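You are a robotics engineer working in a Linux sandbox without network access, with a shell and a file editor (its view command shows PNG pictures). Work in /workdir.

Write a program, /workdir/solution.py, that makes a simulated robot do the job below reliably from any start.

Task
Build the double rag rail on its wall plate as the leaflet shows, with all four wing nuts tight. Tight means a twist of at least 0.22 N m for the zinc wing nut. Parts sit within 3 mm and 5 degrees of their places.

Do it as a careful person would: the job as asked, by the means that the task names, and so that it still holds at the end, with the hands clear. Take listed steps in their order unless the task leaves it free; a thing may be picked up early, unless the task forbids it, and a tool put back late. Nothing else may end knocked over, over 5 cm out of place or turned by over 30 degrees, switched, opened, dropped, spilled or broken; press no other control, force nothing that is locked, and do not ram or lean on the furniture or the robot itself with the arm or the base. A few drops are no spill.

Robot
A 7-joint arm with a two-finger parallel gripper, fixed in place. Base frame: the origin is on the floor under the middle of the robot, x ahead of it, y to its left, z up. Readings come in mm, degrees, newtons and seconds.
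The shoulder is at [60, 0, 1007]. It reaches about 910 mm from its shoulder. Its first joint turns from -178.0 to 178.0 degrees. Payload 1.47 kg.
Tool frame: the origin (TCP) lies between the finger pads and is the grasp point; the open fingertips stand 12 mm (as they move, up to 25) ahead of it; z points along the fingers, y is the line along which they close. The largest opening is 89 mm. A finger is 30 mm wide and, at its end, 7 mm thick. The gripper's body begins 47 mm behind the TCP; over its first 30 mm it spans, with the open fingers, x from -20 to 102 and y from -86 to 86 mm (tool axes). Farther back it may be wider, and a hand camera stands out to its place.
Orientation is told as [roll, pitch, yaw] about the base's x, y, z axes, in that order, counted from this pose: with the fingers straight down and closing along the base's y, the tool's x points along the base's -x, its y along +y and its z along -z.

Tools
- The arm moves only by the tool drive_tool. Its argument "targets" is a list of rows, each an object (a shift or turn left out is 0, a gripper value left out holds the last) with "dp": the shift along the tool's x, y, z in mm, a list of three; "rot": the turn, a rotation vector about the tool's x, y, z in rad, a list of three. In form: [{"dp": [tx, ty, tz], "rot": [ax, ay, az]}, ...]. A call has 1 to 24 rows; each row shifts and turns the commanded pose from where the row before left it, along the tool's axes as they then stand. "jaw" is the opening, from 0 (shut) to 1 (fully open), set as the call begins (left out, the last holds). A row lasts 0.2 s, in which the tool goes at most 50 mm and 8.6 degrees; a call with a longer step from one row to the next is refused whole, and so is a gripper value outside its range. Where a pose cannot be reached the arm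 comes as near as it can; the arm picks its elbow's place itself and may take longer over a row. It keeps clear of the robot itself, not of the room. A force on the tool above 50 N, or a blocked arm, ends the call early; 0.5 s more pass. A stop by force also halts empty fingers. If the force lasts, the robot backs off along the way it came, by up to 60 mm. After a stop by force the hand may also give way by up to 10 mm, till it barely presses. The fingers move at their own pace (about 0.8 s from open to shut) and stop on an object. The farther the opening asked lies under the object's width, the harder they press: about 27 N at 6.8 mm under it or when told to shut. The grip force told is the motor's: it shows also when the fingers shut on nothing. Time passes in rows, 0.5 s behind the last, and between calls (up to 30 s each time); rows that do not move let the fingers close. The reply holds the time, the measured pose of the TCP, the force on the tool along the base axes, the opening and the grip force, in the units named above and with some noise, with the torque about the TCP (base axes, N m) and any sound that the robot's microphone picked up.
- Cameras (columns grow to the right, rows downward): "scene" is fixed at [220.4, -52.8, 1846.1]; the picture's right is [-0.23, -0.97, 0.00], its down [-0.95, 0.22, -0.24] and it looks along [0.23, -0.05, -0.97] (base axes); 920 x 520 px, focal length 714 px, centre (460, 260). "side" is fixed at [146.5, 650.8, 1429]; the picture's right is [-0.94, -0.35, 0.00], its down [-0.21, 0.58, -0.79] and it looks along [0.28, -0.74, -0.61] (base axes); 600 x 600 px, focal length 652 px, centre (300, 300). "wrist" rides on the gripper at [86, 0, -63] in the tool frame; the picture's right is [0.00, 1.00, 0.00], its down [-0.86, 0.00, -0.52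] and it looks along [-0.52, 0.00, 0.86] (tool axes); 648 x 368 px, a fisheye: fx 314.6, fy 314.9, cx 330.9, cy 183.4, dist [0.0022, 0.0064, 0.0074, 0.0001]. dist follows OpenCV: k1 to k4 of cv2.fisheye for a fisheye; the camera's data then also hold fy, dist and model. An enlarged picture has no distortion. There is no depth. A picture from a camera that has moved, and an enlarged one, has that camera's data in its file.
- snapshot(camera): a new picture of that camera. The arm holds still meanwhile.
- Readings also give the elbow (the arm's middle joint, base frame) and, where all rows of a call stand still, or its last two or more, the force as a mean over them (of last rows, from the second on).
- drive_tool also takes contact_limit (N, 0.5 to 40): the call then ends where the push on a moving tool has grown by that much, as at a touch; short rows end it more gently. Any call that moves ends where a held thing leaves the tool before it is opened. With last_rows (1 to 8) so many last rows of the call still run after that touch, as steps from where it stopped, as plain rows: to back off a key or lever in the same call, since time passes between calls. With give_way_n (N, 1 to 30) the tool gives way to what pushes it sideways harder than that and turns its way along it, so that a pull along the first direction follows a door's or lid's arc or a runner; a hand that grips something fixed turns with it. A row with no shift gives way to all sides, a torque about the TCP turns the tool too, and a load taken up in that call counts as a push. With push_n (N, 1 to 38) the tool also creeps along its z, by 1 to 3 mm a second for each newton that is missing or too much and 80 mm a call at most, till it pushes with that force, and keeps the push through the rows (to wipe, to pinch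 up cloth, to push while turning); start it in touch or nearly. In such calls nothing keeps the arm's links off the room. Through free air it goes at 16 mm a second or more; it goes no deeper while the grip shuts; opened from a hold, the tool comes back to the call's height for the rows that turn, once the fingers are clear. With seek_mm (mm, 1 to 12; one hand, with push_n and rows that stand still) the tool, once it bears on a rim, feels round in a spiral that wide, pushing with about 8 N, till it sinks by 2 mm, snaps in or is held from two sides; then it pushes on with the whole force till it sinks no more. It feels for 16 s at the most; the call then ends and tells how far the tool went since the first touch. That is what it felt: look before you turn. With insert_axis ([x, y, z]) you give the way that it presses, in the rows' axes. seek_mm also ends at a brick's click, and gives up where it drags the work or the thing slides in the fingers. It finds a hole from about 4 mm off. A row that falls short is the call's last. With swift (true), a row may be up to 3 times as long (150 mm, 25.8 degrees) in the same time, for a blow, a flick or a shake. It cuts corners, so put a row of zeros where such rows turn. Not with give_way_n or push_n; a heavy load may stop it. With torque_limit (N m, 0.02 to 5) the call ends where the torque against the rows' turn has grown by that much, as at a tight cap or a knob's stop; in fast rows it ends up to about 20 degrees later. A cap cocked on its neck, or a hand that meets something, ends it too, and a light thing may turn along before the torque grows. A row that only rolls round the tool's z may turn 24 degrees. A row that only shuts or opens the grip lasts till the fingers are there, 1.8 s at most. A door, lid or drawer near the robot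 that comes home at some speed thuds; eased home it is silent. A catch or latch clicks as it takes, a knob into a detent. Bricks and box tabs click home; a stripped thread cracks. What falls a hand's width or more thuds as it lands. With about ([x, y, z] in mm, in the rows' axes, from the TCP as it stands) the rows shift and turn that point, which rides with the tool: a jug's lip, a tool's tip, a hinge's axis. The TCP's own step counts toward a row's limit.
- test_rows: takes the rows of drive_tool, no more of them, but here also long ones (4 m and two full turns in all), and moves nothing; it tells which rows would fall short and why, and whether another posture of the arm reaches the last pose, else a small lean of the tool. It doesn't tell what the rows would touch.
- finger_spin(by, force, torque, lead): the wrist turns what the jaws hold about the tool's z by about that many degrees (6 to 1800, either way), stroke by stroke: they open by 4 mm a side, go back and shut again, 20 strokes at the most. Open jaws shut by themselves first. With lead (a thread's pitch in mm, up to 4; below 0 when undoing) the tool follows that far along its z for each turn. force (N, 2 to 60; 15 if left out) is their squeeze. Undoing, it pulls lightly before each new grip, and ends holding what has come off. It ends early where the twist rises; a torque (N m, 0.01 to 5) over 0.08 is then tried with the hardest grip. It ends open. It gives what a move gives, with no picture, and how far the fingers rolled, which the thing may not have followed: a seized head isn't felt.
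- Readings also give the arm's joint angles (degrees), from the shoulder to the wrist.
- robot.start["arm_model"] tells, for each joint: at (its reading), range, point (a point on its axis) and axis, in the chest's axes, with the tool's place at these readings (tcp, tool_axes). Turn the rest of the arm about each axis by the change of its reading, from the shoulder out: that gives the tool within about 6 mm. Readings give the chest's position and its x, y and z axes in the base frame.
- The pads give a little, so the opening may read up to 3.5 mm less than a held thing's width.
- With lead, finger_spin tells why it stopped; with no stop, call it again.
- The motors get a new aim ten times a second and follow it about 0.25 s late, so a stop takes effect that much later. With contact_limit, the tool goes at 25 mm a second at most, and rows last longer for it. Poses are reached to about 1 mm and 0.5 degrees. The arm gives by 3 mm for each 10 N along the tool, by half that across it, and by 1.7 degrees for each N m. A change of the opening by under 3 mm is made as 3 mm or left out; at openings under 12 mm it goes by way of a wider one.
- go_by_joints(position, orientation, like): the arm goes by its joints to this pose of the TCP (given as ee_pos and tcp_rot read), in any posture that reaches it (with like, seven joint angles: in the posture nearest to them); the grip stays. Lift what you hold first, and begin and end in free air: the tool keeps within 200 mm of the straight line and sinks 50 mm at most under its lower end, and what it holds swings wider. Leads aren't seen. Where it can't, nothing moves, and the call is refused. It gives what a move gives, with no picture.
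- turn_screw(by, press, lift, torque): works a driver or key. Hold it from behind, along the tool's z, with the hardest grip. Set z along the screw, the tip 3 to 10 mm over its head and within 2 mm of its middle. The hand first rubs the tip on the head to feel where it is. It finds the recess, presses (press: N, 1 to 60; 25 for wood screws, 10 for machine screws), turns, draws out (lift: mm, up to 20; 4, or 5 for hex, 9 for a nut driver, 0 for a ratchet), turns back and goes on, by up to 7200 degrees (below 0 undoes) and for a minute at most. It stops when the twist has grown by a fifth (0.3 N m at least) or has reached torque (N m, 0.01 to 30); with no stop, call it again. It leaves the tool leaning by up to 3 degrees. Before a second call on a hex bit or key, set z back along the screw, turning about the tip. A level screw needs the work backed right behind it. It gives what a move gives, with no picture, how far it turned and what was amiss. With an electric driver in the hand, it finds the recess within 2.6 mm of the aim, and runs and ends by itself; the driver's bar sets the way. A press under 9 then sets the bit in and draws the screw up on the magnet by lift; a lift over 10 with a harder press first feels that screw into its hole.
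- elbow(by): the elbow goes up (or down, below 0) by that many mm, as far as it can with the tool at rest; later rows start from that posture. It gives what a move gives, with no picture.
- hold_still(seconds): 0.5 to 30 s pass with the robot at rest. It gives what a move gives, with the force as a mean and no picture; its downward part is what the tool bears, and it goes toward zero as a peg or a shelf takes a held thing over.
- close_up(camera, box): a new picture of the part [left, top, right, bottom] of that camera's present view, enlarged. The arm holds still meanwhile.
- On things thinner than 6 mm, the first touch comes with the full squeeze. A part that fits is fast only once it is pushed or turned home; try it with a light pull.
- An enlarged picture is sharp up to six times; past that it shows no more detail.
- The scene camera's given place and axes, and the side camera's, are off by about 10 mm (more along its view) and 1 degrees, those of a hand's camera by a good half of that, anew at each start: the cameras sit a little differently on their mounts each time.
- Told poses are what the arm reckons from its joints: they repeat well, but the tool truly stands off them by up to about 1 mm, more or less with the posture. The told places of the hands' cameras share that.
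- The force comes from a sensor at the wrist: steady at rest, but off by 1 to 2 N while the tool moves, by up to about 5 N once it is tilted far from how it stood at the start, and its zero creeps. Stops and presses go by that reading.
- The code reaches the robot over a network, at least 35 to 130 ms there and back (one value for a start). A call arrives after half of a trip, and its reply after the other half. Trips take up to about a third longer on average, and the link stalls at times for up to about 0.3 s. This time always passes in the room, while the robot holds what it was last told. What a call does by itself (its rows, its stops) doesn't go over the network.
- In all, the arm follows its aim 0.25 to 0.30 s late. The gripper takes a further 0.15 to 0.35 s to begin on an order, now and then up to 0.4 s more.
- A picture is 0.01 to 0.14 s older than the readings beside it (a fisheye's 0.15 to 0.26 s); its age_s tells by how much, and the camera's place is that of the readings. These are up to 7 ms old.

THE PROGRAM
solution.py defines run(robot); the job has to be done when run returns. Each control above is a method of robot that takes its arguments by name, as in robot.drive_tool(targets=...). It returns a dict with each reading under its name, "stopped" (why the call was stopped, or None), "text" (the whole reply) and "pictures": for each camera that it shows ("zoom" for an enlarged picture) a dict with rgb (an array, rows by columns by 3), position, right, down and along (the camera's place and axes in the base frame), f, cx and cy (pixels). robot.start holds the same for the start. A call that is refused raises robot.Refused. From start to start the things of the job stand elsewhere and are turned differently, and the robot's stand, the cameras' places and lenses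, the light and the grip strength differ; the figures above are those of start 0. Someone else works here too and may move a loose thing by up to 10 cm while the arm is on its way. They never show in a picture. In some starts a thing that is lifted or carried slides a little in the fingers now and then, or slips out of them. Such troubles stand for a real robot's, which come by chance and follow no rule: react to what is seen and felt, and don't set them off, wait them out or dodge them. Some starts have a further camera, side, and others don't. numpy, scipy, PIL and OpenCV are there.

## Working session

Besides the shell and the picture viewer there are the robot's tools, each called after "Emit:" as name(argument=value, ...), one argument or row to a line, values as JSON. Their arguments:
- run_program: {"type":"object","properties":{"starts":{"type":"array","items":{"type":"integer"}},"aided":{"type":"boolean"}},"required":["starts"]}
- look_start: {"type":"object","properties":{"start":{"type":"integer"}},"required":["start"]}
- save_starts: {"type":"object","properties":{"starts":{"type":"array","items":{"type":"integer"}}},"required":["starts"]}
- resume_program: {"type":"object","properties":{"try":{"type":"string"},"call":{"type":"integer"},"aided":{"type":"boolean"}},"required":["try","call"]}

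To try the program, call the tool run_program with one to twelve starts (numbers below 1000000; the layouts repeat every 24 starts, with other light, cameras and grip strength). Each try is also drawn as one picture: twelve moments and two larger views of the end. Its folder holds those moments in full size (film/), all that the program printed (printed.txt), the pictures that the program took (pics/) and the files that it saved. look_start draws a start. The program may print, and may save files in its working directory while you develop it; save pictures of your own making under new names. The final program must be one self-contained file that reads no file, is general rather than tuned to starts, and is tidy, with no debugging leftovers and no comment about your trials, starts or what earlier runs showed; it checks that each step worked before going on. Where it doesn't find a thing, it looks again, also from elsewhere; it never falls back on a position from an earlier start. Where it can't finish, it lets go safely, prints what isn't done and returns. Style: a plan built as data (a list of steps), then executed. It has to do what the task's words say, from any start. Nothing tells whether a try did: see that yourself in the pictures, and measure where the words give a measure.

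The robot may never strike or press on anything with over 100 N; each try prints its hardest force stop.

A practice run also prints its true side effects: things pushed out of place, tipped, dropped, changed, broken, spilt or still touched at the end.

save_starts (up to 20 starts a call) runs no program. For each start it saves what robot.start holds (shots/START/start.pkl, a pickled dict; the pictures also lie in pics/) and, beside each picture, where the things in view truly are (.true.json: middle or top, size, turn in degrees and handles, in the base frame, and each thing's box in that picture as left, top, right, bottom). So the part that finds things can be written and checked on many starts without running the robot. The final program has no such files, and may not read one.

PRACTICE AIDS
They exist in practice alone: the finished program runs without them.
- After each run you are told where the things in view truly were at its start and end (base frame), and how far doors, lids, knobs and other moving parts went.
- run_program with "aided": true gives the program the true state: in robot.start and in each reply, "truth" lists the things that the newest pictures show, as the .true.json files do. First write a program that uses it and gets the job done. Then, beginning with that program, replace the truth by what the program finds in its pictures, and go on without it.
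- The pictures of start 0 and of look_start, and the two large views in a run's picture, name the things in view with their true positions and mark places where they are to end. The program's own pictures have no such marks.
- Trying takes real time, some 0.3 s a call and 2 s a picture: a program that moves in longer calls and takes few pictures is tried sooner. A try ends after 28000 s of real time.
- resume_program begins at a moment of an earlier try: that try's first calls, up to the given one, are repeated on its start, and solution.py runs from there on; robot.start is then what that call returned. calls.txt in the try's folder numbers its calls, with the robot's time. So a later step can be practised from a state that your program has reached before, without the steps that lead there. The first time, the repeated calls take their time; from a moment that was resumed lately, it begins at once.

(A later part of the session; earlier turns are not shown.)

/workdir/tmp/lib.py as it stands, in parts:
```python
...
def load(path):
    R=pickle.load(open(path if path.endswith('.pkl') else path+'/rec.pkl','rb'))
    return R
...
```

View /workdir/tmp/ends041.png

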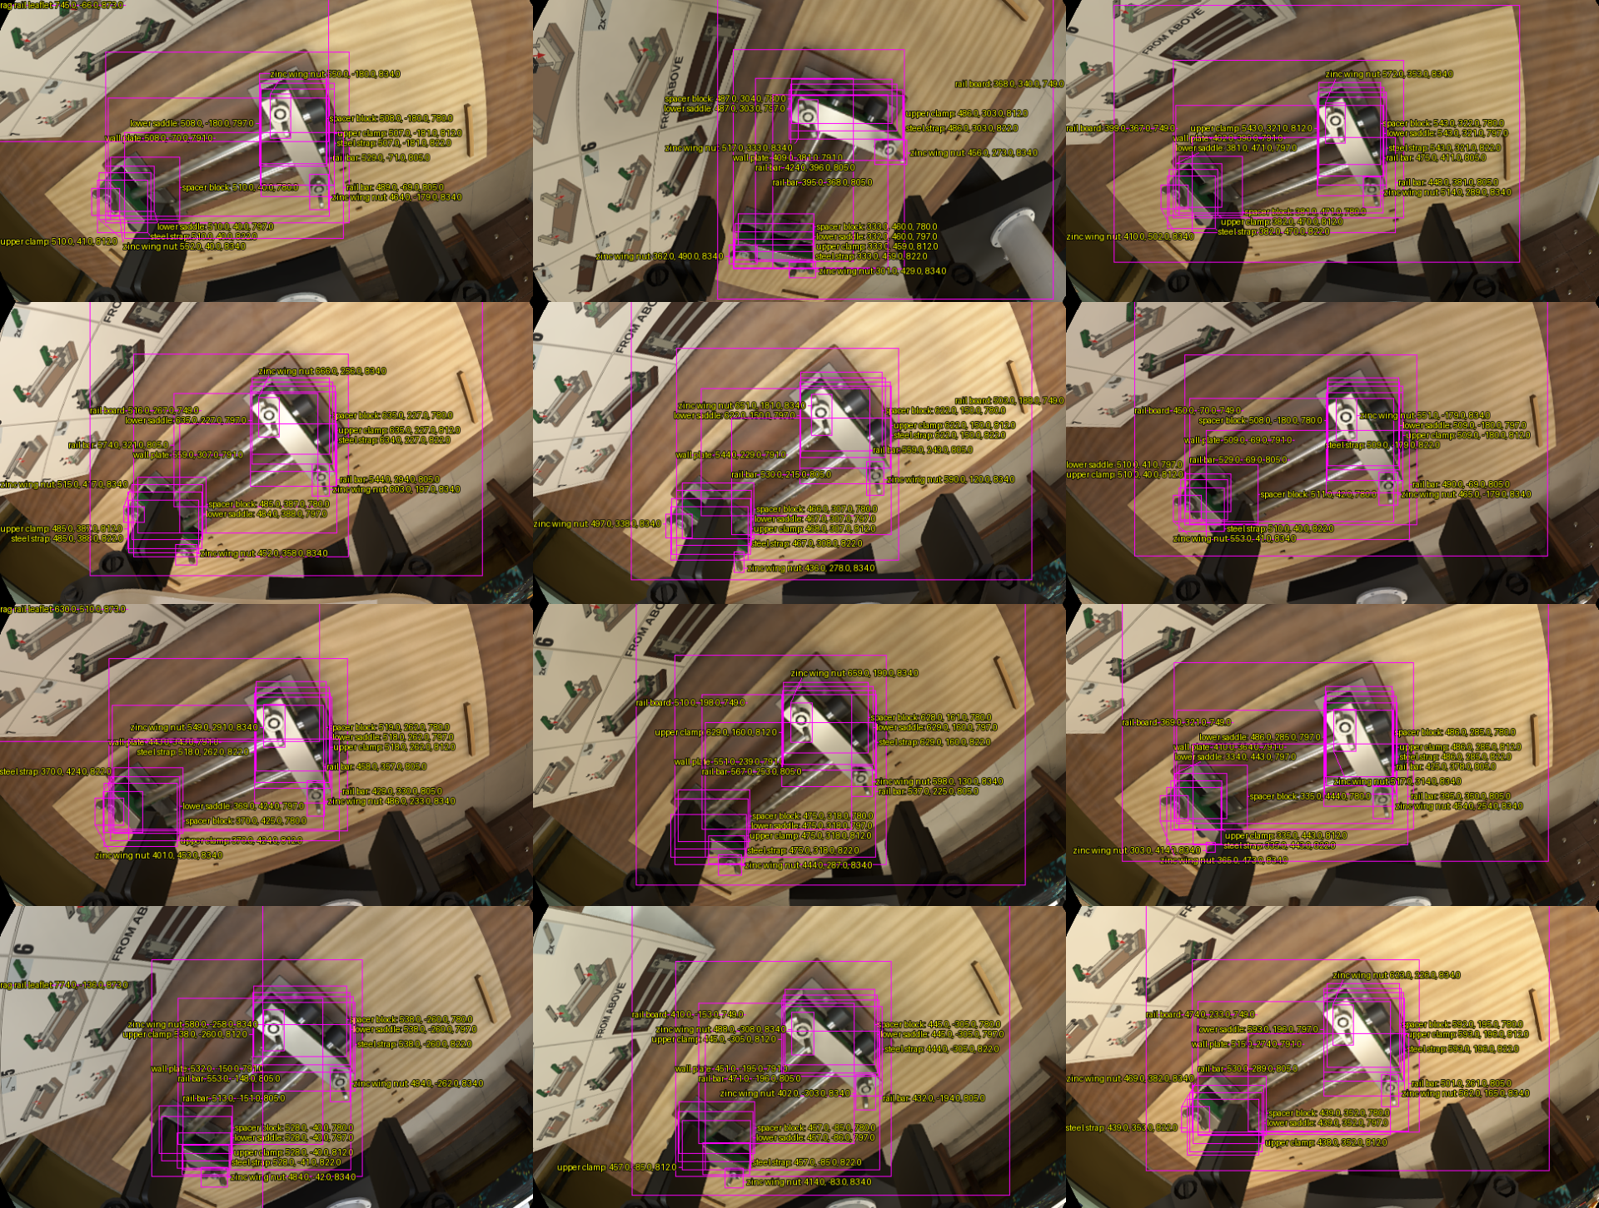

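Emit:
run_program(
  starts=[212,213,214,215,216,217,218,219,220,221,222,223],
)

```text
start 212: the program ran to its end; ended at 2468 s after 1636 calls; force stops 0; side effects: none; picture: runs/042_start212/film.png
truly, at the start (base frame, mm): wall plate middle [507.0, -80.0, 791.0], turned -92.0 degrees; spacer block middle [494.0, 138.0, 759.0], turned 115.0 degrees; lower saddle middle [295.0, 233.0, 747.0], turned 179.0 degrees; upper clamp middle [517.0, 325.0, 747.0], turned -95.0 degrees; steel strap middle [386.0, 259.0, 760.0], turned -92.0 degrees; rail bar middle [395.0, -77.0, 760.0], turned -92.0 degrees; spacer block middle [501.0, -414.0, 759.0], turned -92.0 degrees; lower saddle middle [505.0, -290.0, 756.0], turned -92.0 degrees; upper clamp middle [551.0, -363.0, 756.0], turned -80.0 degrees; steel strap middle [364.0, -411.0, 760.0], turned -92.0 degrees; rail bar middle [337.0, -75.0, 760.0], turned -92.0 degrees; zinc wing nut middle [597.0, 161.0, 757.0], turned 121.0 degrees; zinc wing nut middle [368.0, 167.0, 757.0], turned 82.0 degrees; zinc wing nut middle [271.0, -372.0, 748.0], turned 30.0 degrees; zinc wing nut middle [341.0, -277.0, 757.0], turned -148.0 degrees; rail board middle [447.0, -78.0, 749.0], turned -92.0 degrees
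truly, at the end (base frame, mm): wall plate middle [506.0, -81.0, 791.0], turned -93.0 degrees; spacer block middle [502.0, -191.0, 780.0], turned 87.0 degrees; lower saddle middle [500.0, -192.0, 797.0], turned 87.0 degrees; upper clamp middle [500.0, -192.0, 812.0], turned -93.0 degrees; steel strap middle [501.0, -192.0, 822.0], turned -93.0 degrees; rail bar middle [525.0, -82.0, 805.0], turned -93.0 degrees; spacer block middle [512.0, 28.0, 780.0], turned -93.0 degrees; lower saddle middle [511.0, 28.0, 797.0], turned -93.0 degrees; upper clamp middle [511.0, 28.0, 812.0], turned -92.0 degrees; steel strap middle [511.0, 28.0, 822.0], turned -92.0 degrees; rail bar middle [485.0, -80.0, 805.0], turned -93.0 degrees; zinc wing nut middle [554.0, 26.0, 834.0], turned 9.0 degrees; zinc wing nut middle [458.0, -189.0, 834.0], turned -17.0 degrees; zinc wing nut middle [544.0, -193.0, 834.0], turned 142.0 degrees; zinc wing nut middle [468.0, 30.0, 834.0], turned -167.0 degrees; rail board middle [447.0, -79.0, 749.0], turned -92.0 degrees
Could not put on the left spacer block: the spacer block slipped out of the fingers.
Could not screw on the near right wing nut: the wing nut has rolled.
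Could not screw on the near right wing nut: the wing nut is not where it was.
Could not screw on the near right wing nut: the wing nut is not where it was.
Could not screw on the near right wing nut: the wing nut slipped out of the fingers.
Could not screw on the near right wing nut: the wing nut slipped out of the fingers.
The rag rail is built, and all four wing nuts are tight.

start 213: the program ran to its end; ended at 2018 s after 1337 calls; force stops 0; side effects: none; picture: runs/042_start213/film.png
truly, at the start (base frame, mm): wall plate middle [389.0, 401.0, 791.0], turned 131.0 degrees; spacer block middle [121.0, 350.0, 758.0], turned 30.0 degrees; lower saddle middle [188.0, 532.0, 756.0], turned -153.0 degrees; upper clamp middle [214.0, 641.0, 756.0], turned -13.0 degrees; steel strap middle [84.0, 498.0, 760.0], turned -45.0 degrees; rail bar middle [334.0, 274.0, 760.0], turned -45.0 degrees; spacer block middle [706.0, 119.0, 759.0], turned 176.0 degrees; lower saddle middle [565.0, 208.0, 756.0], turned -45.0 degrees; upper clamp middle [609.0, 164.0, 756.0], turned -45.0 degrees; steel strap middle [557.0, 23.0, 760.0], turned -45.0 degrees; rail bar middle [293.0, 233.0, 760.0], turned -45.0 degrees; zinc wing nut middle [173.0, 378.0, 757.0], turned -122.0 degrees; zinc wing nut middle [276.0, 572.0, 757.0], turned 104.0 degrees; zinc wing nut middle [584.0, 295.0, 757.0], turned -60.0 degrees; zinc wing nut middle [446.0, 32.0, 757.0], turned -147.0 degrees; rail board middle [371.0, 311.0, 749.0], turned -45.0 degrees
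truly, at the end (base frame, mm): wall plate middle [388.0, 400.0, 791.0], turned 131.0 degrees; spacer block middle [317.0, 484.0, 780.0], turned -49.0 degrees; lower saddle middle [462.0, 317.0, 797.0], turned 131.0 degrees; upper clamp middle [316.0, 483.0, 812.0], turned -49.0 degrees; steel strap middle [461.0, 318.0, 822.0], turned -49.0 degrees; rail bar middle [404.0, 412.0, 805.0], turned 131.0 degrees; spacer block middle [461.0, 318.0, 780.0], turned 131.0 degrees; lower saddle middle [316.0, 483.0, 797.0], turned -49.0 degrees; upper clamp middle [461.0, 317.0, 812.0], turned -49.0 degrees; steel strap middle [317.0, 483.0, 822.0], turned -49.0 degrees; rail bar middle [373.0, 386.0, 805.0], turned 131.0 degrees; zinc wing nut middle [428.0, 289.0, 834.0], turned -135.0 degrees; zinc wing nut middle [493.0, 345.0, 834.0], turned -136.0 degrees; zinc wing nut middle [284.0, 455.0, 834.0], turned 72.0 degrees; zinc wing nut middle [348.0, 511.0, 834.0], turned -102.0 degrees; rag rail leaflet middle [604.0, 532.0, 873.0], turned -32.0 degrees
Could not put on the right upper clamp: the fingers missed the upper clamp.
Could not screw on the near right wing nut: the wing nut has rolled.
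Could not screw on the near right wing nut: the wing nut has rolled.
The rag rail is built, and all four wing nuts are tight.

start 214: the program ran to its end; ended at 1772 s after 1216 calls; force stops 0; side effects: none; picture: runs/042_start214/film.png
truly, at the start (base frame, mm): wall plate middle [510.0, -170.0, 791.0], turned -90.0 degrees; spacer block middle [546.0, 33.0, 759.0], turned -77.0 degrees; lower saddle middle [387.0, 73.0, 756.0], turned 165.0 degrees; upper clamp middle [563.0, 191.0, 756.0], turned 41.0 degrees; steel strap middle [378.0, 165.0, 760.0], turned -90.0 degrees; rail bar middle [398.0, -170.0, 760.0], turned -90.0 degrees; spacer block middle [429.0, -454.0, 759.0], turned 92.0 degrees; lower saddle middle [479.0, -362.0, 756.0], turned -89.0 degrees; upper clamp middle [571.0, -442.0, 756.0], turned 89.0 degrees; steel strap middle [378.0, -505.0, 760.0], turned -90.0 degrees; rail bar middle [340.0, -170.0, 760.0], turned -90.0 degrees; zinc wing nut middle [317.0, 15.0, 757.0], turned -81.0 degrees; zinc wing nut middle [314.0, 80.0, 756.0], turned 67.0 degrees; zinc wing nut middle [475.0, -557.0, 748.0], turned -58.0 degrees; zinc wing nut middle [613.0, -489.0, 748.0], turned -97.0 degrees; rail board middle [450.0, -170.0, 749.0], turned -90.0 degrees
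truly, at the end (base frame, mm): wall plate middle [508.0, -168.0, 791.0], turned -90.0 degrees; spacer block middle [509.0, -58.0, 780.0], turned -90.0 degrees; lower saddle middle [508.0, -279.0, 797.0], turned 90.0 degrees; upper clamp middle [509.0, -59.0, 812.0], turned 90.0 degrees; steel strap middle [509.0, -58.0, 822.0], turned -90.0 degrees; rail bar middle [528.0, -168.0, 805.0], turned -90.0 degrees; spacer block middle [509.0, -279.0, 780.0], turned 90.0 degrees; lower saddle middle [509.0, -59.0, 797.0], turned -90.0 degrees; upper clamp middle [508.0, -279.0, 812.0], turned 90.0 degrees; steel strap middle [508.0, -279.0, 822.0], turned -90.0 degrees; rail bar middle [489.0, -169.0, 805.0], turned -90.0 degrees; zinc wing nut middle [466.0, -58.0, 834.0], turned -177.0 degrees; zinc wing nut middle [552.0, -59.0, 834.0], turned 179.0 degrees; zinc wing nut middle [551.0, -279.0, 834.0], turned 144.0 degrees; zinc wing nut middle [465.0, -278.0, 834.0], turned 147.0 degrees; rail board middle [450.0, -170.0, 749.0], turned -90.0 degrees
The rag rail is built, and all four wing nuts are tight.

start 215: the program ran to its end; ended at 1679 s after 1176 calls; force stops 0; side effects: none; picture: runs/042_start215/film.png
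truly, at the start (base frame, mm): wall plate middle [472.0, 325.0, 791.0], turned -45.0 degrees; spacer block middle [328.0, 478.0, 759.0], turned -45.0 degrees; lower saddle middle [325.0, 580.0, 756.0], turned -36.0 degrees; upper clamp middle [240.0, 566.0, 756.0], turned -45.0 degrees; steel strap middle [142.0, 470.0, 760.0], turned -45.0 degrees; rail bar middle [393.0, 246.0, 760.0], turned -45.0 degrees; spacer block middle [711.0, 92.0, 759.0], turned -45.0 degrees; lower saddle middle [614.0, 167.0, 756.0], turned -64.0 degrees; upper clamp middle [668.0, 136.0, 756.0], turned -45.0 degrees; steel strap middle [615.0, -5.0, 760.0], turned -45.0 degrees; rail bar middle [360.0, 105.0, 751.0], turned -45.0 degrees; zinc wing nut middle [256.0, 478.0, 757.0], turned 105.0 degrees; zinc wing nut middle [261.0, 407.0, 757.0], turned 124.0 degrees; zinc wing nut middle [596.0, 71.0, 757.0], turned 27.0 degrees; zinc wing nut middle [447.0, 118.0, 757.0], turned 22.0 degrees; rail board middle [430.0, 283.0, 749.0], turned -45.0 degrees
truly, at the end (base frame, mm): wall plate middle [470.0, 324.0, 791.0], turned -45.0 degrees; spacer block middle [393.0, 403.0, 780.0], turned -45.0 degrees; lower saddle middle [548.0, 246.0, 797.0], turned -45.0 degrees; upper clamp middle [547.0, 246.0, 812.0], turned -45.0 degrees; steel strap middle [548.0, 246.0, 822.0], turned -46.0 degrees; rail bar middle [484.0, 338.0, 805.0], turned -45.0 degrees; spacer block middle [548.0, 246.0, 780.0], turned -46.0 degrees; lower saddle middle [394.0, 402.0, 797.0], turned -45.0 degrees; upper clamp middle [394.0, 402.0, 812.0], turned -46.0 degrees; steel strap middle [393.0, 402.0, 822.0], turned -46.0 degrees; rail bar middle [456.0, 310.0, 805.0], turned -46.0 degrees; zinc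 wing nut middle [362.0, 372.0, 834.0], turned -120.0 degrees; zinc wing nut middle [423.0, 432.0, 834.0], turned -127.0 degrees; zinc wing nut middle [578.0, 276.0, 834.0], turned -133.0 degrees; zinc wing nut middle [517.0, 215.0, 834.0], turned -146.0 degrees; rag rail leaflet middle [649.0, 496.0, 873.0], turned -47.0 degrees
The rag rail is built, and all four wing nuts are tight.

start 216: the program ran to its end; ended at 2247 s after 1473 calls; force stops 0; side effects: none; picture: runs/042_start216/film.png
truly, at the start (base frame, mm): wall plate middle [510.0, -120.0, 791.0], turned -90.0 degrees; spacer block middle [515.0, 90.0, 759.0], turned -90.0 degrees; lower saddle middle [526.0, 182.0, 756.0], turned -85.0 degrees; upper clamp middle [537.0, 274.0, 753.0], turned -165.0 degrees; steel strap middle [378.0, 215.0, 760.0], turned -90.0 degrees; rail bar middle [398.0, -120.0, 760.0], turned -90.0 degrees; spacer block middle [515.0, -454.0, 759.0], turned -90.0 degrees; lower saddle middle [515.0, -330.0, 756.0], turned -90.0 degrees; upper clamp middle [501.0, -392.0, 756.0], turned -113.0 degrees; steel strap middle [378.0, -455.0, 760.0], turned -90.0 degrees; rail bar middle [318.0, -184.0, 758.0], turned -73.0 degrees; zinc wing nut middle [299.0, 177.0, 750.0], turned 93.0 degrees; zinc wing nut middle [321.0, 27.0, 757.0], turned -35.0 degrees; zinc wing nut middle [571.0, -506.0, 748.0], turned -58.0 degrees; zinc wing nut middle [498.0, -512.0, 748.0], turned 7.0 degrees; rag rail leaflet middle [750.0, -21.0, 873.0], turned -84.0 degrees
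truly, at the end (base frame, mm): wall plate middle [508.0, -118.0, 791.0], turned -90.0 degrees; spacer block middle [508.0, -229.0, 780.0], turned -90.0 degrees; lower saddle middle [507.0, -229.0, 797.0], turned -90.0 degrees; upper clamp middle [507.0, -229.0, 812.0], turned 90.0 degrees; steel strap middle [507.0, -229.0, 822.0], turned -91.0 degrees; rail bar middle [488.0, -118.0, 805.0], turned -90.0 degrees; spacer block middle [509.0, -9.0, 780.0], turned -90.0 degrees; lower saddle middle [508.0, -9.0, 797.0], turned -90.0 degrees; upper clamp middle [508.0, -9.0, 812.0], turned -91.0 degrees; steel strap middle [509.0, -9.0, 822.0], turned -91.0 degrees; rail bar middle [528.0, -119.0, 805.0], turned -90.0 degrees; zinc wing nut middle [551.0, -9.0, 834.0], turned 7.0 degrees; zinc wing nut middle [465.0, -8.0, 834.0], turned 6.0 degrees; zinc wing nut middle [550.0, -229.0, 834.0], turned 161.0 degrees; zinc wing nut middle [464.0, -228.0, 834.0], turned 169.0 degrees; rail board middle [449.0, -119.0, 749.0], turned -90.0 degrees
Could not screw on the near left wing nut: the wing nut slipped out of the fingers.
Could not screw on the near left wing nut: the wing nut turned in the fingers.
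Could not screw on the near left wing nut: the fingers missed the wing nut.
Could not screw on the far right wing nut: the wing nut turned in the fingers.
The rag rail is built, and all four wing nuts are tight.

start 217: the program ran to its end; ended at 1721 s after 1174 calls; force stops 0; side effects: none; picture: runs/042_start217/film.png
truly, at the start (base frame, mm): wall plate middle [510.0, -20.0, 791.0], turned -90.0 degrees; spacer block middle [515.0, 190.0, 759.0], turned -90.0 degrees; lower saddle middle [515.0, 252.0, 756.0], turned -90.0 degrees; upper clamp middle [514.0, 365.0, 755.0], turned -172.0 degrees; steel strap middle [378.0, 315.0, 760.0], turned -90.0 degrees; rail bar middle [398.0, -20.0, 760.0], turned -90.0 degrees; spacer block middle [515.0, -354.0, 759.0], turned -90.0 degrees; lower saddle middle [547.0, -230.0, 756.0], turned -94.0 degrees; upper clamp middle [515.0, -292.0, 756.0], turned -90.0 degrees; steel strap middle [378.0, -355.0, 760.0], turned -90.0 degrees; rail bar middle [295.0, -49.0, 756.0], turned -101.0 degrees; zinc wing nut middle [364.0, 158.0, 757.0], turned -121.0 degrees; zinc wing nut middle [389.0, 247.0, 757.0], turned -136.0 degrees; zinc wing nut middle [375.0, -268.0, 757.0], turned 0.0 degrees; zinc wing nut middle [433.0, -413.0, 748.0], turned -105.0 degrees; rail board middle [450.0, -20.0, 749.0], turned -90.0 degrees
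truly, at the end (base frame, mm): wall plate middle [508.0, -18.0, 791.0], turned -91.0 degrees; spacer block middle [510.0, 92.0, 780.0], turned -91.0 degrees; lower saddle middle [507.0, -127.0, 797.0], turned -91.0 degrees; upper clamp middle [507.0, -128.0, 812.0], turned 89.0 degrees; steel strap middle [507.0, -128.0, 822.0], turned -91.0 degrees; rail bar middle [488.0, -18.0, 805.0], turned -91.0 degrees; spacer block middle [506.0, -127.0, 780.0], turned -91.0 degrees; lower saddle middle [509.0, 92.0, 797.0], turned -91.0 degrees; upper clamp middle [509.0, 92.0, 812.0], turned -91.0 degrees; steel strap middle [510.0, 92.0, 822.0], turned -91.0 degrees; rail bar middle [528.0, -19.0, 805.0], turned -91.0 degrees; zinc wing nut middle [466.0, 93.0, 834.0], turned -22.0 degrees; zinc wing nut middle [552.0, 92.0, 834.0], turned 11.0 degrees; zinc wing nut middle [463.0, -127.0, 834.0], turned 170.0 degrees; zinc wing nut middle [549.0, -128.0, 834.0], turned -6.0 degrees; rail board middle [450.0, -20.0, 749.0], turned -90.0 degrees
The rag rail is built, and all four wing nuts are tight.

start 218: the program ran to its end; ended at 2006 s after 1408 calls; force stops 0; side effects: none; picture: runs/042_start218/film.png
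truly, at the start (base frame, mm): wall plate middle [460.0, -70.0, 791.0], turned -90.0 degrees; spacer block middle [279.0, 169.0, 759.0], turned -5.0 degrees; lower saddle middle [503.0, 145.0, 756.0], turned -79.0 degrees; upper clamp middle [390.0, 325.0, 747.0], turned 90.0 degrees; steel strap middle [328.0, 265.0, 760.0], turned -90.0 degrees; rail bar middle [348.0, -70.0, 760.0], turned -90.0 degrees; spacer block middle [236.0, -271.0, 755.0], turned -8.0 degrees; lower saddle middle [465.0, -280.0, 756.0], turned -90.0 degrees; upper clamp middle [488.0, -395.0, 756.0], turned -126.0 degrees; steel strap middle [328.0, -405.0, 760.0], turned -90.0 degrees; rail bar middle [290.0, -70.0, 760.0], turned -90.0 degrees; zinc wing nut middle [483.0, 313.0, 751.0], turned -127.0 degrees; zinc wing nut middle [468.0, 252.0, 757.0], turned -42.0 degrees; zinc wing nut middle [544.0, -271.0, 757.0], turned 89.0 degrees; zinc wing nut middle [319.0, -349.0, 757.0], turned 81.0 degrees; rail board middle [400.0, -70.0, 749.0], turned -90.0 degrees
truly, at the end (base frame, mm): wall plate middle [459.0, -70.0, 791.0], turned -90.0 degrees; spacer block middle [459.0, 41.0, 780.0], turned -90.0 degrees; lower saddle middle [459.0, -180.0, 797.0], turned -90.0 degrees; upper clamp middle [458.0, -180.0, 812.0], turned 90.0 degrees; steel strap middle [458.0, -180.0, 822.0], turned -90.0 degrees; rail bar middle [479.0, -70.0, 805.0], turned -90.0 degrees; spacer block middle [459.0, -180.0, 780.0], turned 89.0 degrees; lower saddle middle [459.0, 40.0, 797.0], turned -90.0 degrees; upper clamp middle [459.0, 40.0, 812.0], turned -91.0 degrees; steel strap middle [459.0, 40.0, 822.0], turned -91.0 degrees; rail bar middle [439.0, -70.0, 805.0], turned -90.0 degrees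; zinc wing nut middle [501.0, -180.0, 834.0], turned -15.0 degrees; zinc wing nut middle [416.0, 40.0, 834.0], turned 14.0 degrees; zinc wing nut middle [502.0, 40.0, 834.0], turned 169.0 degrees; zinc wing nut middle [415.0, -180.0, 834.0], turned 153.0 degrees; rag rail leaflet middle [692.0, -59.0, 873.0], turned -90.0 degrees
Could not lay in the far rail bar: the rail bar does not lie rightly in its grooves.
Could not lay in the far rail bar: the rail bar slipped out of the fingers.
Could not lay in the far rail bar: the rail bar slipped out of the fingers.
The rag rail is built, and all four wing nuts are tight.

start 219: the program ran to its end; ended at 487 s after 346 calls; force stops 0; side effects: none; picture: runs/042_start219/film.png
truly, at the start (base frame, mm): wall plate middle [563.0, -20.0, 791.0], turned -90.0 degrees; spacer block middle [569.0, 190.0, 759.0], turned -90.0 degrees; lower saddle middle [569.0, 252.0, 756.0], turned -90.0 degrees; upper clamp middle [601.0, 339.0, 756.0], turned -36.0 degrees; steel strap middle [432.0, 316.0, 760.0], turned -90.0 degrees; rail bar middle [451.0, -19.0, 760.0], turned -90.0 degrees; spacer block middle [663.0, -340.0, 757.0], turned -80.0 degrees; lower saddle middle [568.0, -230.0, 756.0], turned -90.0 degrees; upper clamp middle [568.0, -292.0, 756.0], turned -90.0 degrees; steel strap middle [430.0, -354.0, 760.0], turned -90.0 degrees; rail bar middle [345.0, -86.0, 756.0], turned -99.0 degrees; zinc wing nut middle [348.0, 97.0, 749.0], turned -102.0 degrees; zinc wing nut middle [378.0, 177.0, 757.0], turned 36.0 degrees; zinc wing nut middle [569.0, -393.0, 757.0], turned -74.0 degrees; zinc wing nut middle [381.0, -292.0, 757.0], turned 18.0 degrees; rail board middle [503.0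, -19.0, 749.0], turned -90.0 degrees
truly, at the end (base frame, mm): wall plate middle [563.0, -20.0, 791.0], turned -90.0 degrees; spacer block middle [564.0, 90.0, 780.0], turned -90.0 degrees; lower saddle middle [564.0, -130.0, 797.0], turned -90.0 degrees; upper clamp middle [601.0, 339.0, 756.0], turned -36.0 degrees; steel strap middle [432.0, 316.0, 760.0], turned -90.0 degrees; rail bar middle [446.0, -102.0, 760.0], turned -90.0 degrees; spacer block middle [563.0, -130.0, 780.0], turned -90.0 degrees; lower saddle middle [564.0, 90.0, 797.0], turned -90.0 degrees; upper clamp middle [568.0, -292.0, 756.0], turned -90.0 degrees; steel strap middle [430.0, -354.0, 760.0], turned -90.0 degrees; rail bar middle [345.0, -86.0, 756.0], turned -99.0 degrees; zinc wing nut middle [348.0, 97.0, 749.0], turned -102.0 degrees; zinc wing nut middle [378.0, 177.0, 757.0], turned 36.0 degrees; zinc wing nut middle [569.0, -393.0, 757.0], turned -74.0 degrees; zinc wing nut middle [381.0, -292.0, 757.0], turned 18.0 degrees; rail board middle [503.0, -19.0, 749.0], turned -90.0 degrees
Could not lay in the far rail bar: there is no place to set the rail bar down.
Could not lay in the far rail bar: there is no place to set the rail bar down.
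Could not lay in the far rail bar: there is no place to set the rail bar down.
Could not lay in the far rail bar: there is no place to set the rail bar down.
Could not lay in the far rail bar: there is no place to set the rail bar down.
Could not lay in the far rail bar: there is no place to set the rail bar down.
Could not lay in the far rail bar: there is no place to set the rail bar down.
Could not lay in the far rail bar: there is no place to set the rail bar down.
Could not lay in the far rail bar: there is no place to set the rail bar down.
Could not lay in the far rail bar: there is no place to set the rail bar down.
Could not lay in the far rail bar: there is no place to set the rail bar down.
Could not lay in the far rail bar: there is no place to set the rail bar down.
Not done: lay in the far rail bar; lay in the near rail bar; put on the left upper clamp; put on the right upper clamp; put on the left steel strap; put on the right steel strap; centre the far rail bar; centre the near rail bar; screw on the near left wing nut; screw on the far left wing nut; screw on the near right wing nut; screw on the far right wing nut; check that the near left wing nut is still tight; check that the far left wing nut is still tight; check that the near right wing nut is still tight; check that the far right wing nut is still tight.

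start 220: the program ran to its end; ended at 2158 s after 1450 calls; force stops 0; side effects: none; picture: runs/042_start220/film.png
truly, at the start (base frame, mm): wall plate middle [445.0, 417.0, 791.0], turned -45.0 degrees; spacer block middle [150.0, 677.0, 757.0], turned 40.0 degrees; lower saddle middle [93.0, 607.0, 753.0], turned -46.0 degrees; upper clamp middle [280.0, 726.0, 754.0], turned -98.0 degrees; steel strap middle [115.0, 561.0, 760.0], turned -45.0 degrees; rail bar middle [366.0, 338.0, 760.0], turned -45.0 degrees; spacer block middle [643.0, 199.0, 759.0], turned 65.0 degrees; lower saddle middle [598.0, 272.0, 756.0], turned -45.0 degrees; upper clamp middle [748.0, 171.0, 752.0], turned -46.0 degrees; steel strap middle [589.0, 87.0, 760.0], turned -45.0 degrees; rail bar middle [325.0, 297.0, 760.0], turned -45.0 degrees; zinc wing nut middle [67.0, 482.0, 748.0], turned -80.0 degrees; zinc wing nut middle [152.0, 447.0, 757.0], turned 172.0 degrees; zinc wing nut middle [448.0, 176.0, 757.0], turned 22.0 degrees; zinc wing nut middle [445.0, 102.0, 748.0], turned 79.0 degrees; rail board middle [403.0, 375.0, 749.0], turned -45.0 degrees
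truly, at the end (base frame, mm): wall plate middle [444.0, 415.0, 791.0], turned -45.0 degrees; spacer block middle [366.0, 493.0, 780.0], turned -45.0 degrees; lower saddle middle [522.0, 337.0, 797.0], turned -45.0 degrees; upper clamp middle [367.0, 492.0, 812.0], turned -45.0 degrees; steel strap middle [366.0, 493.0, 822.0], turned -45.0 degrees; rail bar middle [459.0, 428.0, 805.0], turned -45.0 degrees; spacer block middle [522.0, 338.0, 780.0], turned 135.0 degrees; lower saddle middle [367.0, 492.0, 797.0], turned -45.0 degrees; upper clamp middle [522.0, 337.0, 812.0], turned -45.0 degrees; steel strap middle [523.0, 337.0, 822.0], turned -45.0 degrees; rail bar middle [431.0, 400.0, 805.0], turned -45.0 degrees; zinc wing nut middle [491.0, 307.0, 834.0], turned 47.0 degrees; zinc wing nut middle [336.0, 462.0, 834.0], turned 67.0 degrees; zinc wing nut middle [396.0, 523.0, 834.0], turned -114.0 degrees; zinc wing nut middle [552.0, 367.0, 834.0], turned -127.0 degrees; rag rail leaflet middle [589.0, 584.0, 873.0], turned -43.0 degrees
Could not find the wall plate and the parts: the wall plate is not to be seen clearly.
Could not put on the left lower saddle: the fingers met something beside the lower saddle.
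Could not put on the right lower saddle: the lower saddle slipped out of the fingers.
The rag rail is built, and all four wing nuts are tight.

start 221: the program ran to its end; ended at 1981 s after 1358 calls; force stops 0; side effects: none; picture: runs/042_start221/film.png
truly, at the start (base frame, mm): wall plate middle [517.0, 267.0, 791.0], turned -45.0 degrees; spacer block middle [371.0, 418.0, 759.0], turned -45.0 degrees; lower saddle middle [399.0, 516.0, 753.0], turned 49.0 degrees; upper clamp middle [320.0, 619.0, 747.0], turned 73.0 degrees; steel strap middle [186.0, 408.0, 760.0], turned -45.0 degrees; rail bar middle [438.0, 188.0, 760.0], turned -45.0 degrees; spacer block middle [794.0, 37.0, 759.0], turned 134.0 degrees; lower saddle middle [670.0, 123.0, 756.0], turned -45.0 degrees; upper clamp middle [714.0, 80.0, 756.0], turned -45.0 degrees; steel strap middle [663.0, -62.0, 760.0], turned -45.0 degrees; rail bar middle [440.0, 77.0, 758.0], turned 153.0 degrees; zinc wing nut middle [288.0, 445.0, 757.0], turned -125.0 degrees; zinc wing nut middle [287.0, 322.0, 757.0], turned -36.0 degrees; zinc wing nut middle [732.0, -78.0, 748.0], turned -179.0 degrees; zinc wing nut middle [563.0, -74.0, 748.0], turned 99.0 degrees
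truly, at the end (base frame, mm): wall plate middle [519.0, 267.0, 791.0], turned -45.0 degrees; spacer block middle [598.0, 191.0, 780.0], turned -45.0 degrees; lower saddle middle [598.0, 190.0, 797.0], turned -44.0 degrees; upper clamp middle [598.0, 190.0, 812.0], turned 135.0 degrees; steel strap middle [597.0, 190.0, 822.0], turned -45.0 degrees; rail bar middle [506.0, 253.0, 805.0], turned -45.0 degrees; spacer block middle [441.0, 344.0, 780.0], turned 136.0 degrees; lower saddle middle [441.0, 345.0, 797.0], turned -45.0 degrees; upper clamp middle [441.0, 345.0, 812.0], turned -45.0 degrees; steel strap middle [441.0, 345.0, 822.0], turned -45.0 degrees; rail bar middle [534.0, 282.0, 805.0], turned 135.0 degrees; zinc wing nut middle [471.0, 375.0, 834.0], turned 51.0 degrees; zinc wing nut middle [410.0, 314.0, 834.0], turned 52.0 degrees; zinc wing nut middle [628.0, 221.0, 834.0], turned 30.0 degrees; zinc wing nut middle [567.0, 160.0, 834.0], turned 34.0 degrees; rail board middle [478.0, 227.0, 749.0], turned -44.0 degrees
Could not put on the left spacer block: the spacer block slipped out of the fingers.
Could not put on the right upper clamp: the upper clamp slipped out of the fingers.
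Could not screw on the near right wing nut: the wing nut slipped out of the fingers.
Could not screw on the far right wing nut: the wing nut turned in the fingers.
The rag rail is built, and all four wing nuts are tight.

start 222: the program ran to its end; ended at 1869 s after 1304 calls; force stops 0; side effects: none; picture: runs/042_start222/film.png
truly, at the start (base frame, mm): wall plate middle [552.0, 311.0, 791.0], turned -45.0 degrees; spacer block middle [233.0, 353.0, 759.0], turned -53.0 degrees; lower saddle middle [399.0, 457.0, 756.0], turned 158.0 degrees; upper clamp middle [319.0, 551.0, 756.0], turned -45.0 degrees; steel strap middle [221.0, 455.0, 760.0], turned -45.0 degrees; rail bar middle [472.0, 232.0, 760.0], turned -45.0 degrees; spacer block middle [849.0, 60.0, 756.0], turned 157.0 degrees; lower saddle middle [650.0, 119.0, 756.0], turned -64.0 degrees; upper clamp middle [769.0, 154.0, 756.0], turned -130.0 degrees; steel strap middle [695.0, -19.0, 760.0], turned -45.0 degrees; rail bar middle [431.0, 191.0, 760.0], turned -45.0 degrees; zinc wing nut middle [230.0, 544.0, 748.0], turned -143.0 degrees; zinc wing nut middle [280.0, 330.0, 757.0], turned -146.0 degrees; zinc wing nut middle [605.0, -29.0, 757.0], turned 34.0 degrees; zinc wing nut middle [530.0, 18.0, 748.0], turned 143.0 degrees; rail board middle [509.0, 269.0, 749.0], turned -45.0 degrees
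truly, at the end (base frame, mm): wall plate middle [551.0, 311.0, 791.0], turned -45.0 degrees; spacer block middle [629.0, 233.0, 780.0], turned -45.0 degrees; lower saddle middle [628.0, 233.0, 797.0], turned 134.0 degrees; upper clamp middle [628.0, 233.0, 812.0], turned -46.0 degrees; steel strap middle [628.0, 233.0, 822.0], turned -46.0 degrees; rail bar middle [565.0, 324.0, 805.0], turned -45.0 degrees; spacer block middle [474.0, 390.0, 780.0], turned 135.0 degrees; lower saddle middle [473.0, 389.0, 797.0], turned -45.0 degrees; upper clamp middle [474.0, 389.0, 812.0], turned -45.0 degrees; steel strap middle [474.0, 389.0, 822.0], turned -45.0 degrees; rail bar middle [537.0, 297.0, 805.0], turned -45.0 degrees; zinc wing nut middle [659.0, 263.0, 834.0], turned 2.0 degrees; zinc wing nut middle [443.0, 359.0, 834.0], turned -123.0 degrees; zinc wing nut middle [504.0, 419.0, 834.0], turned 52.0 degrees; zinc wing nut middle [597.0, 202.0, 834.0], turned 30.0 degrees; rag rail leaflet middle [736.0, 477.0, 873.0], turned -42.0 degrees
Could not screw on the near left wing nut: the fingers missed the wing nut.
The rag rail is built, and all four wing nuts are tight.

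start 223: the program ran to its end; ended at 1621 s after 1152 calls; force stops 0; side effects: none; picture: runs/042_start223/film.png
truly, at the start (base frame, mm): wall plate middle [504.0, -169.0, 791.0], turned -92.0 degrees; spacer block middle [514.0, 41.0, 759.0], turned -92.0 degrees; lower saddle middle [299.0, 57.0, 755.0], turned -167.0 degrees; upper clamp middle [497.0, 215.0, 754.0], turned -100.0 degrees; steel strap middle [381.0, 169.0, 760.0], turned -92.0 degrees; rail bar middle [392.0, -166.0, 760.0], turned -92.0 degrees; spacer block middle [534.0, -542.0, 759.0], turned -115.0 degrees; lower saddle middle [503.0, -379.0, 756.0], turned -92.0 degrees; upper clamp middle [468.0, -455.0, 756.0], turned -92.0 degrees; steel strap middle [363.0, -500.0, 760.0], turned -92.0 degrees; rail bar middle [334.0, -164.0, 760.0], turned -92.0 degrees; zinc wing nut middle [409.0, 87.0, 757.0], turned 74.0 degrees; zinc wing nut middle [610.0, 50.0, 750.0], turned -87.0 degrees; zinc wing nut middle [562.0, -459.0, 757.0], turned 121.0 degrees; zinc wing nut middle [314.0, -377.0, 757.0], turned 18.0 degrees; rail board middle [444.0, -167.0, 749.0], turned -92.0 degrees
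truly, at the end (base frame, mm): wall plate middle [500.0, -168.0, 791.0], turned -92.0 degrees; spacer block middle [498.0, -277.0, 780.0], turned -92.0 degrees; lower saddle middle [497.0, -279.0, 797.0], turned 88.0 degrees; upper clamp middle [497.0, -278.0, 812.0], turned -92.0 degrees; steel strap middle [498.0, -278.0, 822.0], turned -92.0 degrees; rail bar middle [521.0, -169.0, 805.0], turned -92.0 degrees; spacer block middle [503.0, -58.0, 780.0], turned -92.0 degrees; lower saddle middle [504.0, -58.0, 797.0], turned -92.0 degrees; upper clamp middle [504.0, -58.0, 812.0], turned -92.0 degrees; steel strap middle [505.0, -59.0, 822.0], turned -92.0 degrees; rail bar middle [481.0, -168.0, 805.0], turned -92.0 degrees; zinc wing nut middle [454.0, -277.0, 834.0], turned -25.0 degrees; zinc wing nut middle [461.0, -57.0, 834.0], turned 4.0 degrees; zinc wing nut middle [540.0, -280.0, 834.0], turned 166.0 degrees; zinc wing nut middle [547.0, -60.0, 834.0], turned -178.0 degrees; rail board middle [444.0, -167.0, 749.0], turned -92.0 degrees
The rag rail is built, and all four wing nuts are tight.
```

View /workdir/runs/042_start219/film.png

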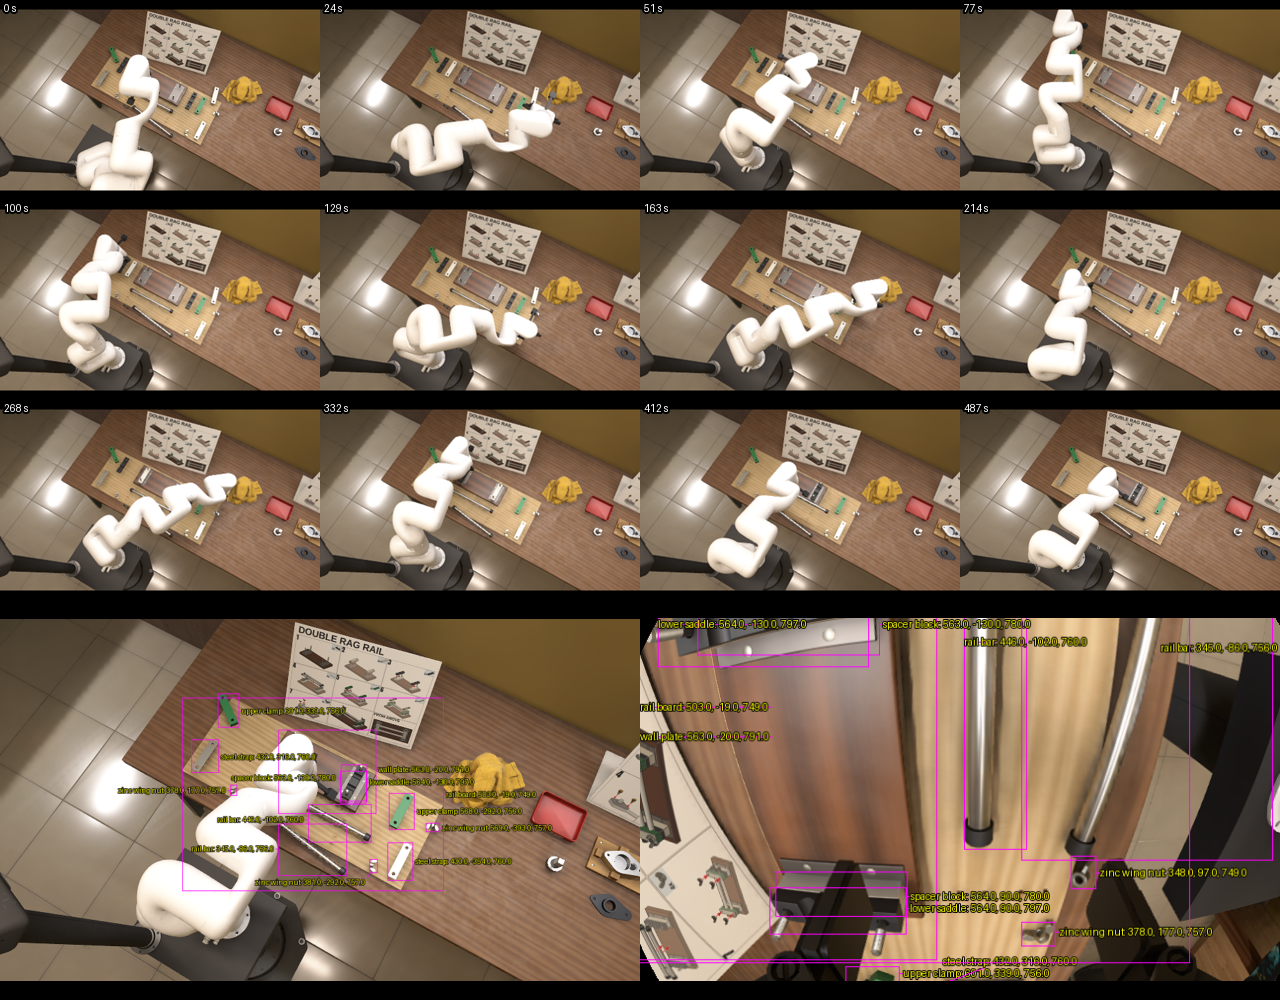

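```bash
cd /workdir && cp solution.py tmp/final_v1.py && tail -100 runs/042_start219/calls.txt | awk '{printf "%s %s %s; ", $1,$2,$4}'; echo; ls runs/042_start219/pics | tail -70 | tr '\n' ' '; cat src/dev_log.py
```

```text
247 331.9 drive_tool; 248 333.9 drive_tool; 249 335.0 hold_still; 250 335.1 close_up; 251 335.9 drive_tool; 252 337.0 hold_still; 253 337.8 drive_tool; 254 338.9 hold_still; 255 343.9 drive_tool; 256 345.1 drive_tool; 257 347.5 drive_tool; 258 348.9 drive_tool; 259 350.0 hold_still; 260 350.1 close_up; 261 350.5 test_rows; 262 353.1 drive_tool; 263 354.2 hold_still; 264 354.3 close_up; 265 354.7 close_up; 266 355.8 drive_tool; 267 356.6 drive_tool; 268 357.7 hold_still; 269 359.9 drive_tool; 270 363.9 drive_tool; 271 365.1 drive_tool; 272 366.3 drive_tool; 273 367.4 drive_tool; 274 368.4 hold_still; 275 368.5 close_up; 276 369.5 test_rows; 277 370.7 drive_tool; 278 374.1 drive_tool; 279 375.2 drive_tool; 280 376.3 hold_still; 281 376.4 close_up; 282 377.4 drive_tool; 283 378.5 hold_still; 284 383.3 drive_tool; 285 384.7 drive_tool; 286 386.9 drive_tool; 287 388.4 drive_tool; 288 389.4 hold_still; 289 389.5 close_up; 290 393.4 drive_tool; 291 394.3 drive_tool; 292 395.3 hold_still; 293 395.4 close_up; 294 399.5 drive_tool; 295 400.4 drive_tool; 296 401.4 hold_still; 297 401.5 close_up; 298 405.6 drive_tool; 299 406.4 drive_tool; 300 407.5 hold_still; 301 407.5 close_up; 302 411.6 drive_tool; 303 412.6 drive_tool; 304 413.7 hold_still; 305 413.7 close_up; 306 417.7 drive_tool; 307 418.5 drive_tool; 308 419.6 hold_still; 309 419.6 close_up; 310 423.5 drive_tool; 311 424.4 drive_tool; 312 425.4 hold_still; 313 425.5 close_up; 314 429.4 drive_tool; 315 430.2 drive_tool; 316 431.3 hold_still; 317 431.3 close_up; 318 435.5 drive_tool; 319 436.3 drive_tool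; 320 437.4 hold_still; 321 437.4 close_up; 322 441.4 drive_tool; 323 442.2 drive_tool; 324 443.3 hold_still; 325 443.3 close_up; 326 447.6 drive_tool; 327 448.4 drive_tool; 328 449.4 hold_still; 329 449.5 close_up; 330 453.5 drive_tool; 331 454.3 drive_tool; 332 455.4 hold_still; 333 455.4 close_up; 334 459.6 drive_tool; 335 460.4 drive_tool; 336 461.4 hold_still; 337 461.5 close_up; 338 468.4 drive_tool; 339 473.8 drive_tool; 340 479.2 drive_tool; 341 480.5 drive_tool; 342 481.5 drive_tool; 343 482.7 drive_tool; 344 483.9 drive_tool; 345 485.1 drive_tool; 346 486.7 drive_tool; 
184_zoom.json 184_zoom.png 190_zoom.json 190_zoom.png 199_zoom.json 199_zoom.png 203_zoom.json 203_zoom.png 204_zoom.json 204_zoom.png 218_zoom.json 218_zoom.png 223_zoom.json 223_zoom.png 232_zoom.json 232_zoom.png 236_zoom.json 236_zoom.png 237_zoom.json 237_zoom.png 250_zoom.json 250_zoom.png 256_zoom.json 256_zoom.png 264_zoom.json 264_zoom.png 269_zoom.json 269_zoom.png 270_zoom.json 270_zoom.png 280_zoom.json 280_zoom.png 286_zoom.json 286_zoom.png 297_zoom.json 297_zoom.png 301_zoom.json 301_zoom.png 302_zoom.json 302_zoom.png 312_zoom.json 312_zoom.png 319_zoom.json 319_zoom.png 328_zoom.json 328_zoom.png 332_zoom.json 332_zoom.png 336_zoom.json 336_zoom.png 340_zoom.json 340_zoom.png 345_zoom.json 345_zoom.png 349_zoom.json 349_zoom.png 353_zoom.json 353_zoom.png 357_zoom.json 357_zoom.png 362_zoom.json 362_zoom.png 366_zoom.json 366_zoom.png 370_zoom.json 370_zoom.png 374_zoom.json 374_zoom.png 379_zoom.json 379_zoom.png import pickle, base64, time, traceback
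np.set_printoptions(precision=1, suppress=True, linewidth=200)
DEV = dict(n=0, calls=0, t=0, log=open('log.txt', 'w'), pics=True)
class Counted:
    def __init__(self, robot):
        self._robot, self.start, self.Refused = robot, robot.start, robot.Refused
    def __getattr__(self, name):
        def call(**k):
            DEV['calls'] += 1
            r = getattr(self._robot, name)(**k)
            DEV['t'] = r.get('t', DEV['t'])
            if r.get('stopped') or name in ('finger_spin',) or 'heard' in r['text'] or 'sound' in r['text'] or DEV.get('verbose'):
                SAY('   call', DEV['calls'], name, {a: b for a, b in k.items() if a != 'targets'}, ' | '.join(l for l in r['text'].split('\n') if not l.startswith(('joint', 'elbow', 'chest')))[:900])
            return r
        return call
def SAY(*a):
    print(*a, file=DEV['log'], flush=True)
def six(T):
    return f"{T[:3, 3]} {rotation_of(T)}"
def LOG(tag, name, score, T, views=(), shape=None, old=None, drawn=None):
    DEV['n'] += 1
    extra = '' if old is None else f" moved {T[:3, 3] - old[:3, 3]} {rotation_of(T @ inv(old))}"
    SAY(f"{DEV['n']:3d} c{DEV['calls']} t{DEV['t']:.0f} {tag} {name} {score:.2f} {six(T)}{extra}")
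    if views and DEV['pics']:
        ims = []
        for view in views:
            im = np.clip(view.rgb * 1.2, 0, 255).astype(np.uint8).copy()
            p, _ = view.visible_edges(shape, T if drawn is None else drawn)
            for u in view.pixels(p): cv2.circle(im, (int(u[0] * 16), int(u[1] * 16)), 16, (0, 255, 255), -1, cv2.LINE_AA, 4)
            ims.append(cv2.resize(im, (int(im.shape[1] * 600 / im.shape[0]), 600), interpolation=cv2.INTER_AREA))
        cv2.imwrite(f"L{DEV['n']:03d}_{tag}.jpg", np.hstack(ims)[..., ::-1])
KINDS = {k.name: k for k in KIT}
def CHECKPOINT(B, tag):
    s = B.scene
    state = dict(calls=DEV['calls'], tag=tag, start={k: v for k, v in B.arm.robot.start.items() if k in ('chest position', 'arm_model')},
                 lens={k: (np.zeros((368, 648, 0)) if k == 'rgb' else v) for k, v in B.eye.lens.items()}, told=B.eye.told_mount, mount=B.eye.mount, aim=B.arm.aim,
                 board=s.board, plate=s.plate, parts=[(p.kind.name, p.pose, p.built) for p in s.parts],
                 chart=s.chart.T, clutter=s.clutter.astype(np.float16), held=B.held and B.held.kind.name, grip=B.grip)
    pickle.dump(state, open(f'state_{tag}.pkl', 'wb'))
    SAY('== checkpoint', tag, 'call', DEV['calls'])
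def RESTORE(cls, robot, state):
    robot.start = {**robot.start, **state['start'], 'pictures': {'wrist': state['lens']}}
    B = cls(robot)
    B.eye.told_mount, B.eye.mount, B.arm.aim, B.arm.resting = state['told'], state['mount'], state['aim'], False
    s = B.scene
    s.board, s.plate, s.parts = state['board'], state['plate'], [Part(KINDS[n], T, b) for n, T, b in state['parts']]
    s.chart, s.clutter = Chart(state['chart'], (1200, 560), 1.5), state['clutter'].astype(np.float32)
    B.held, B.grip = state['held'] and Part(KINDS[state['held']], np.eye(4)), state['grip']
    DEV['calls'] = state['calls']
    return B
```

```bash
cd /workdir && python3 - <<'E'
from PIL import Image
import json
d='runs/042_start219/pics/'
ns=[312,319,328,332,336,379]
out=Image.new('RGB',(1500,900))
for i,n in enumerate(ns):
    im=Image.open(f'{d}{n}_zoom.png'); im.thumbnail((500,450)); out.paste(im,((i%3)*500,(i//3)*450))
    j=json.load(open(f'{d}{n}_zoom.json')); print(n,j.get('position'),j.get('along'))
out.save('tmp/a.png')
E
```

```text
312 [649.6, -131.0, 950.0] [-0.5198, 0.0046, -0.8543]
319 [450.2, -106.2, 935.1] [0.0015, 0.5186, -0.855]
328 [450.3, -105.6, 943.1] [-0.0016, 0.5185, -0.8551]
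332 [450.8, -105.5, 954.5] [-0.0017, 0.5185, -0.855]
336 [450.7, -105.4, 965.9] [-0.0017, 0.5185, -0.8551]
379 [450.7, -105.1, 1096.3] [-0.0021, 0.519, -0.8548]
```

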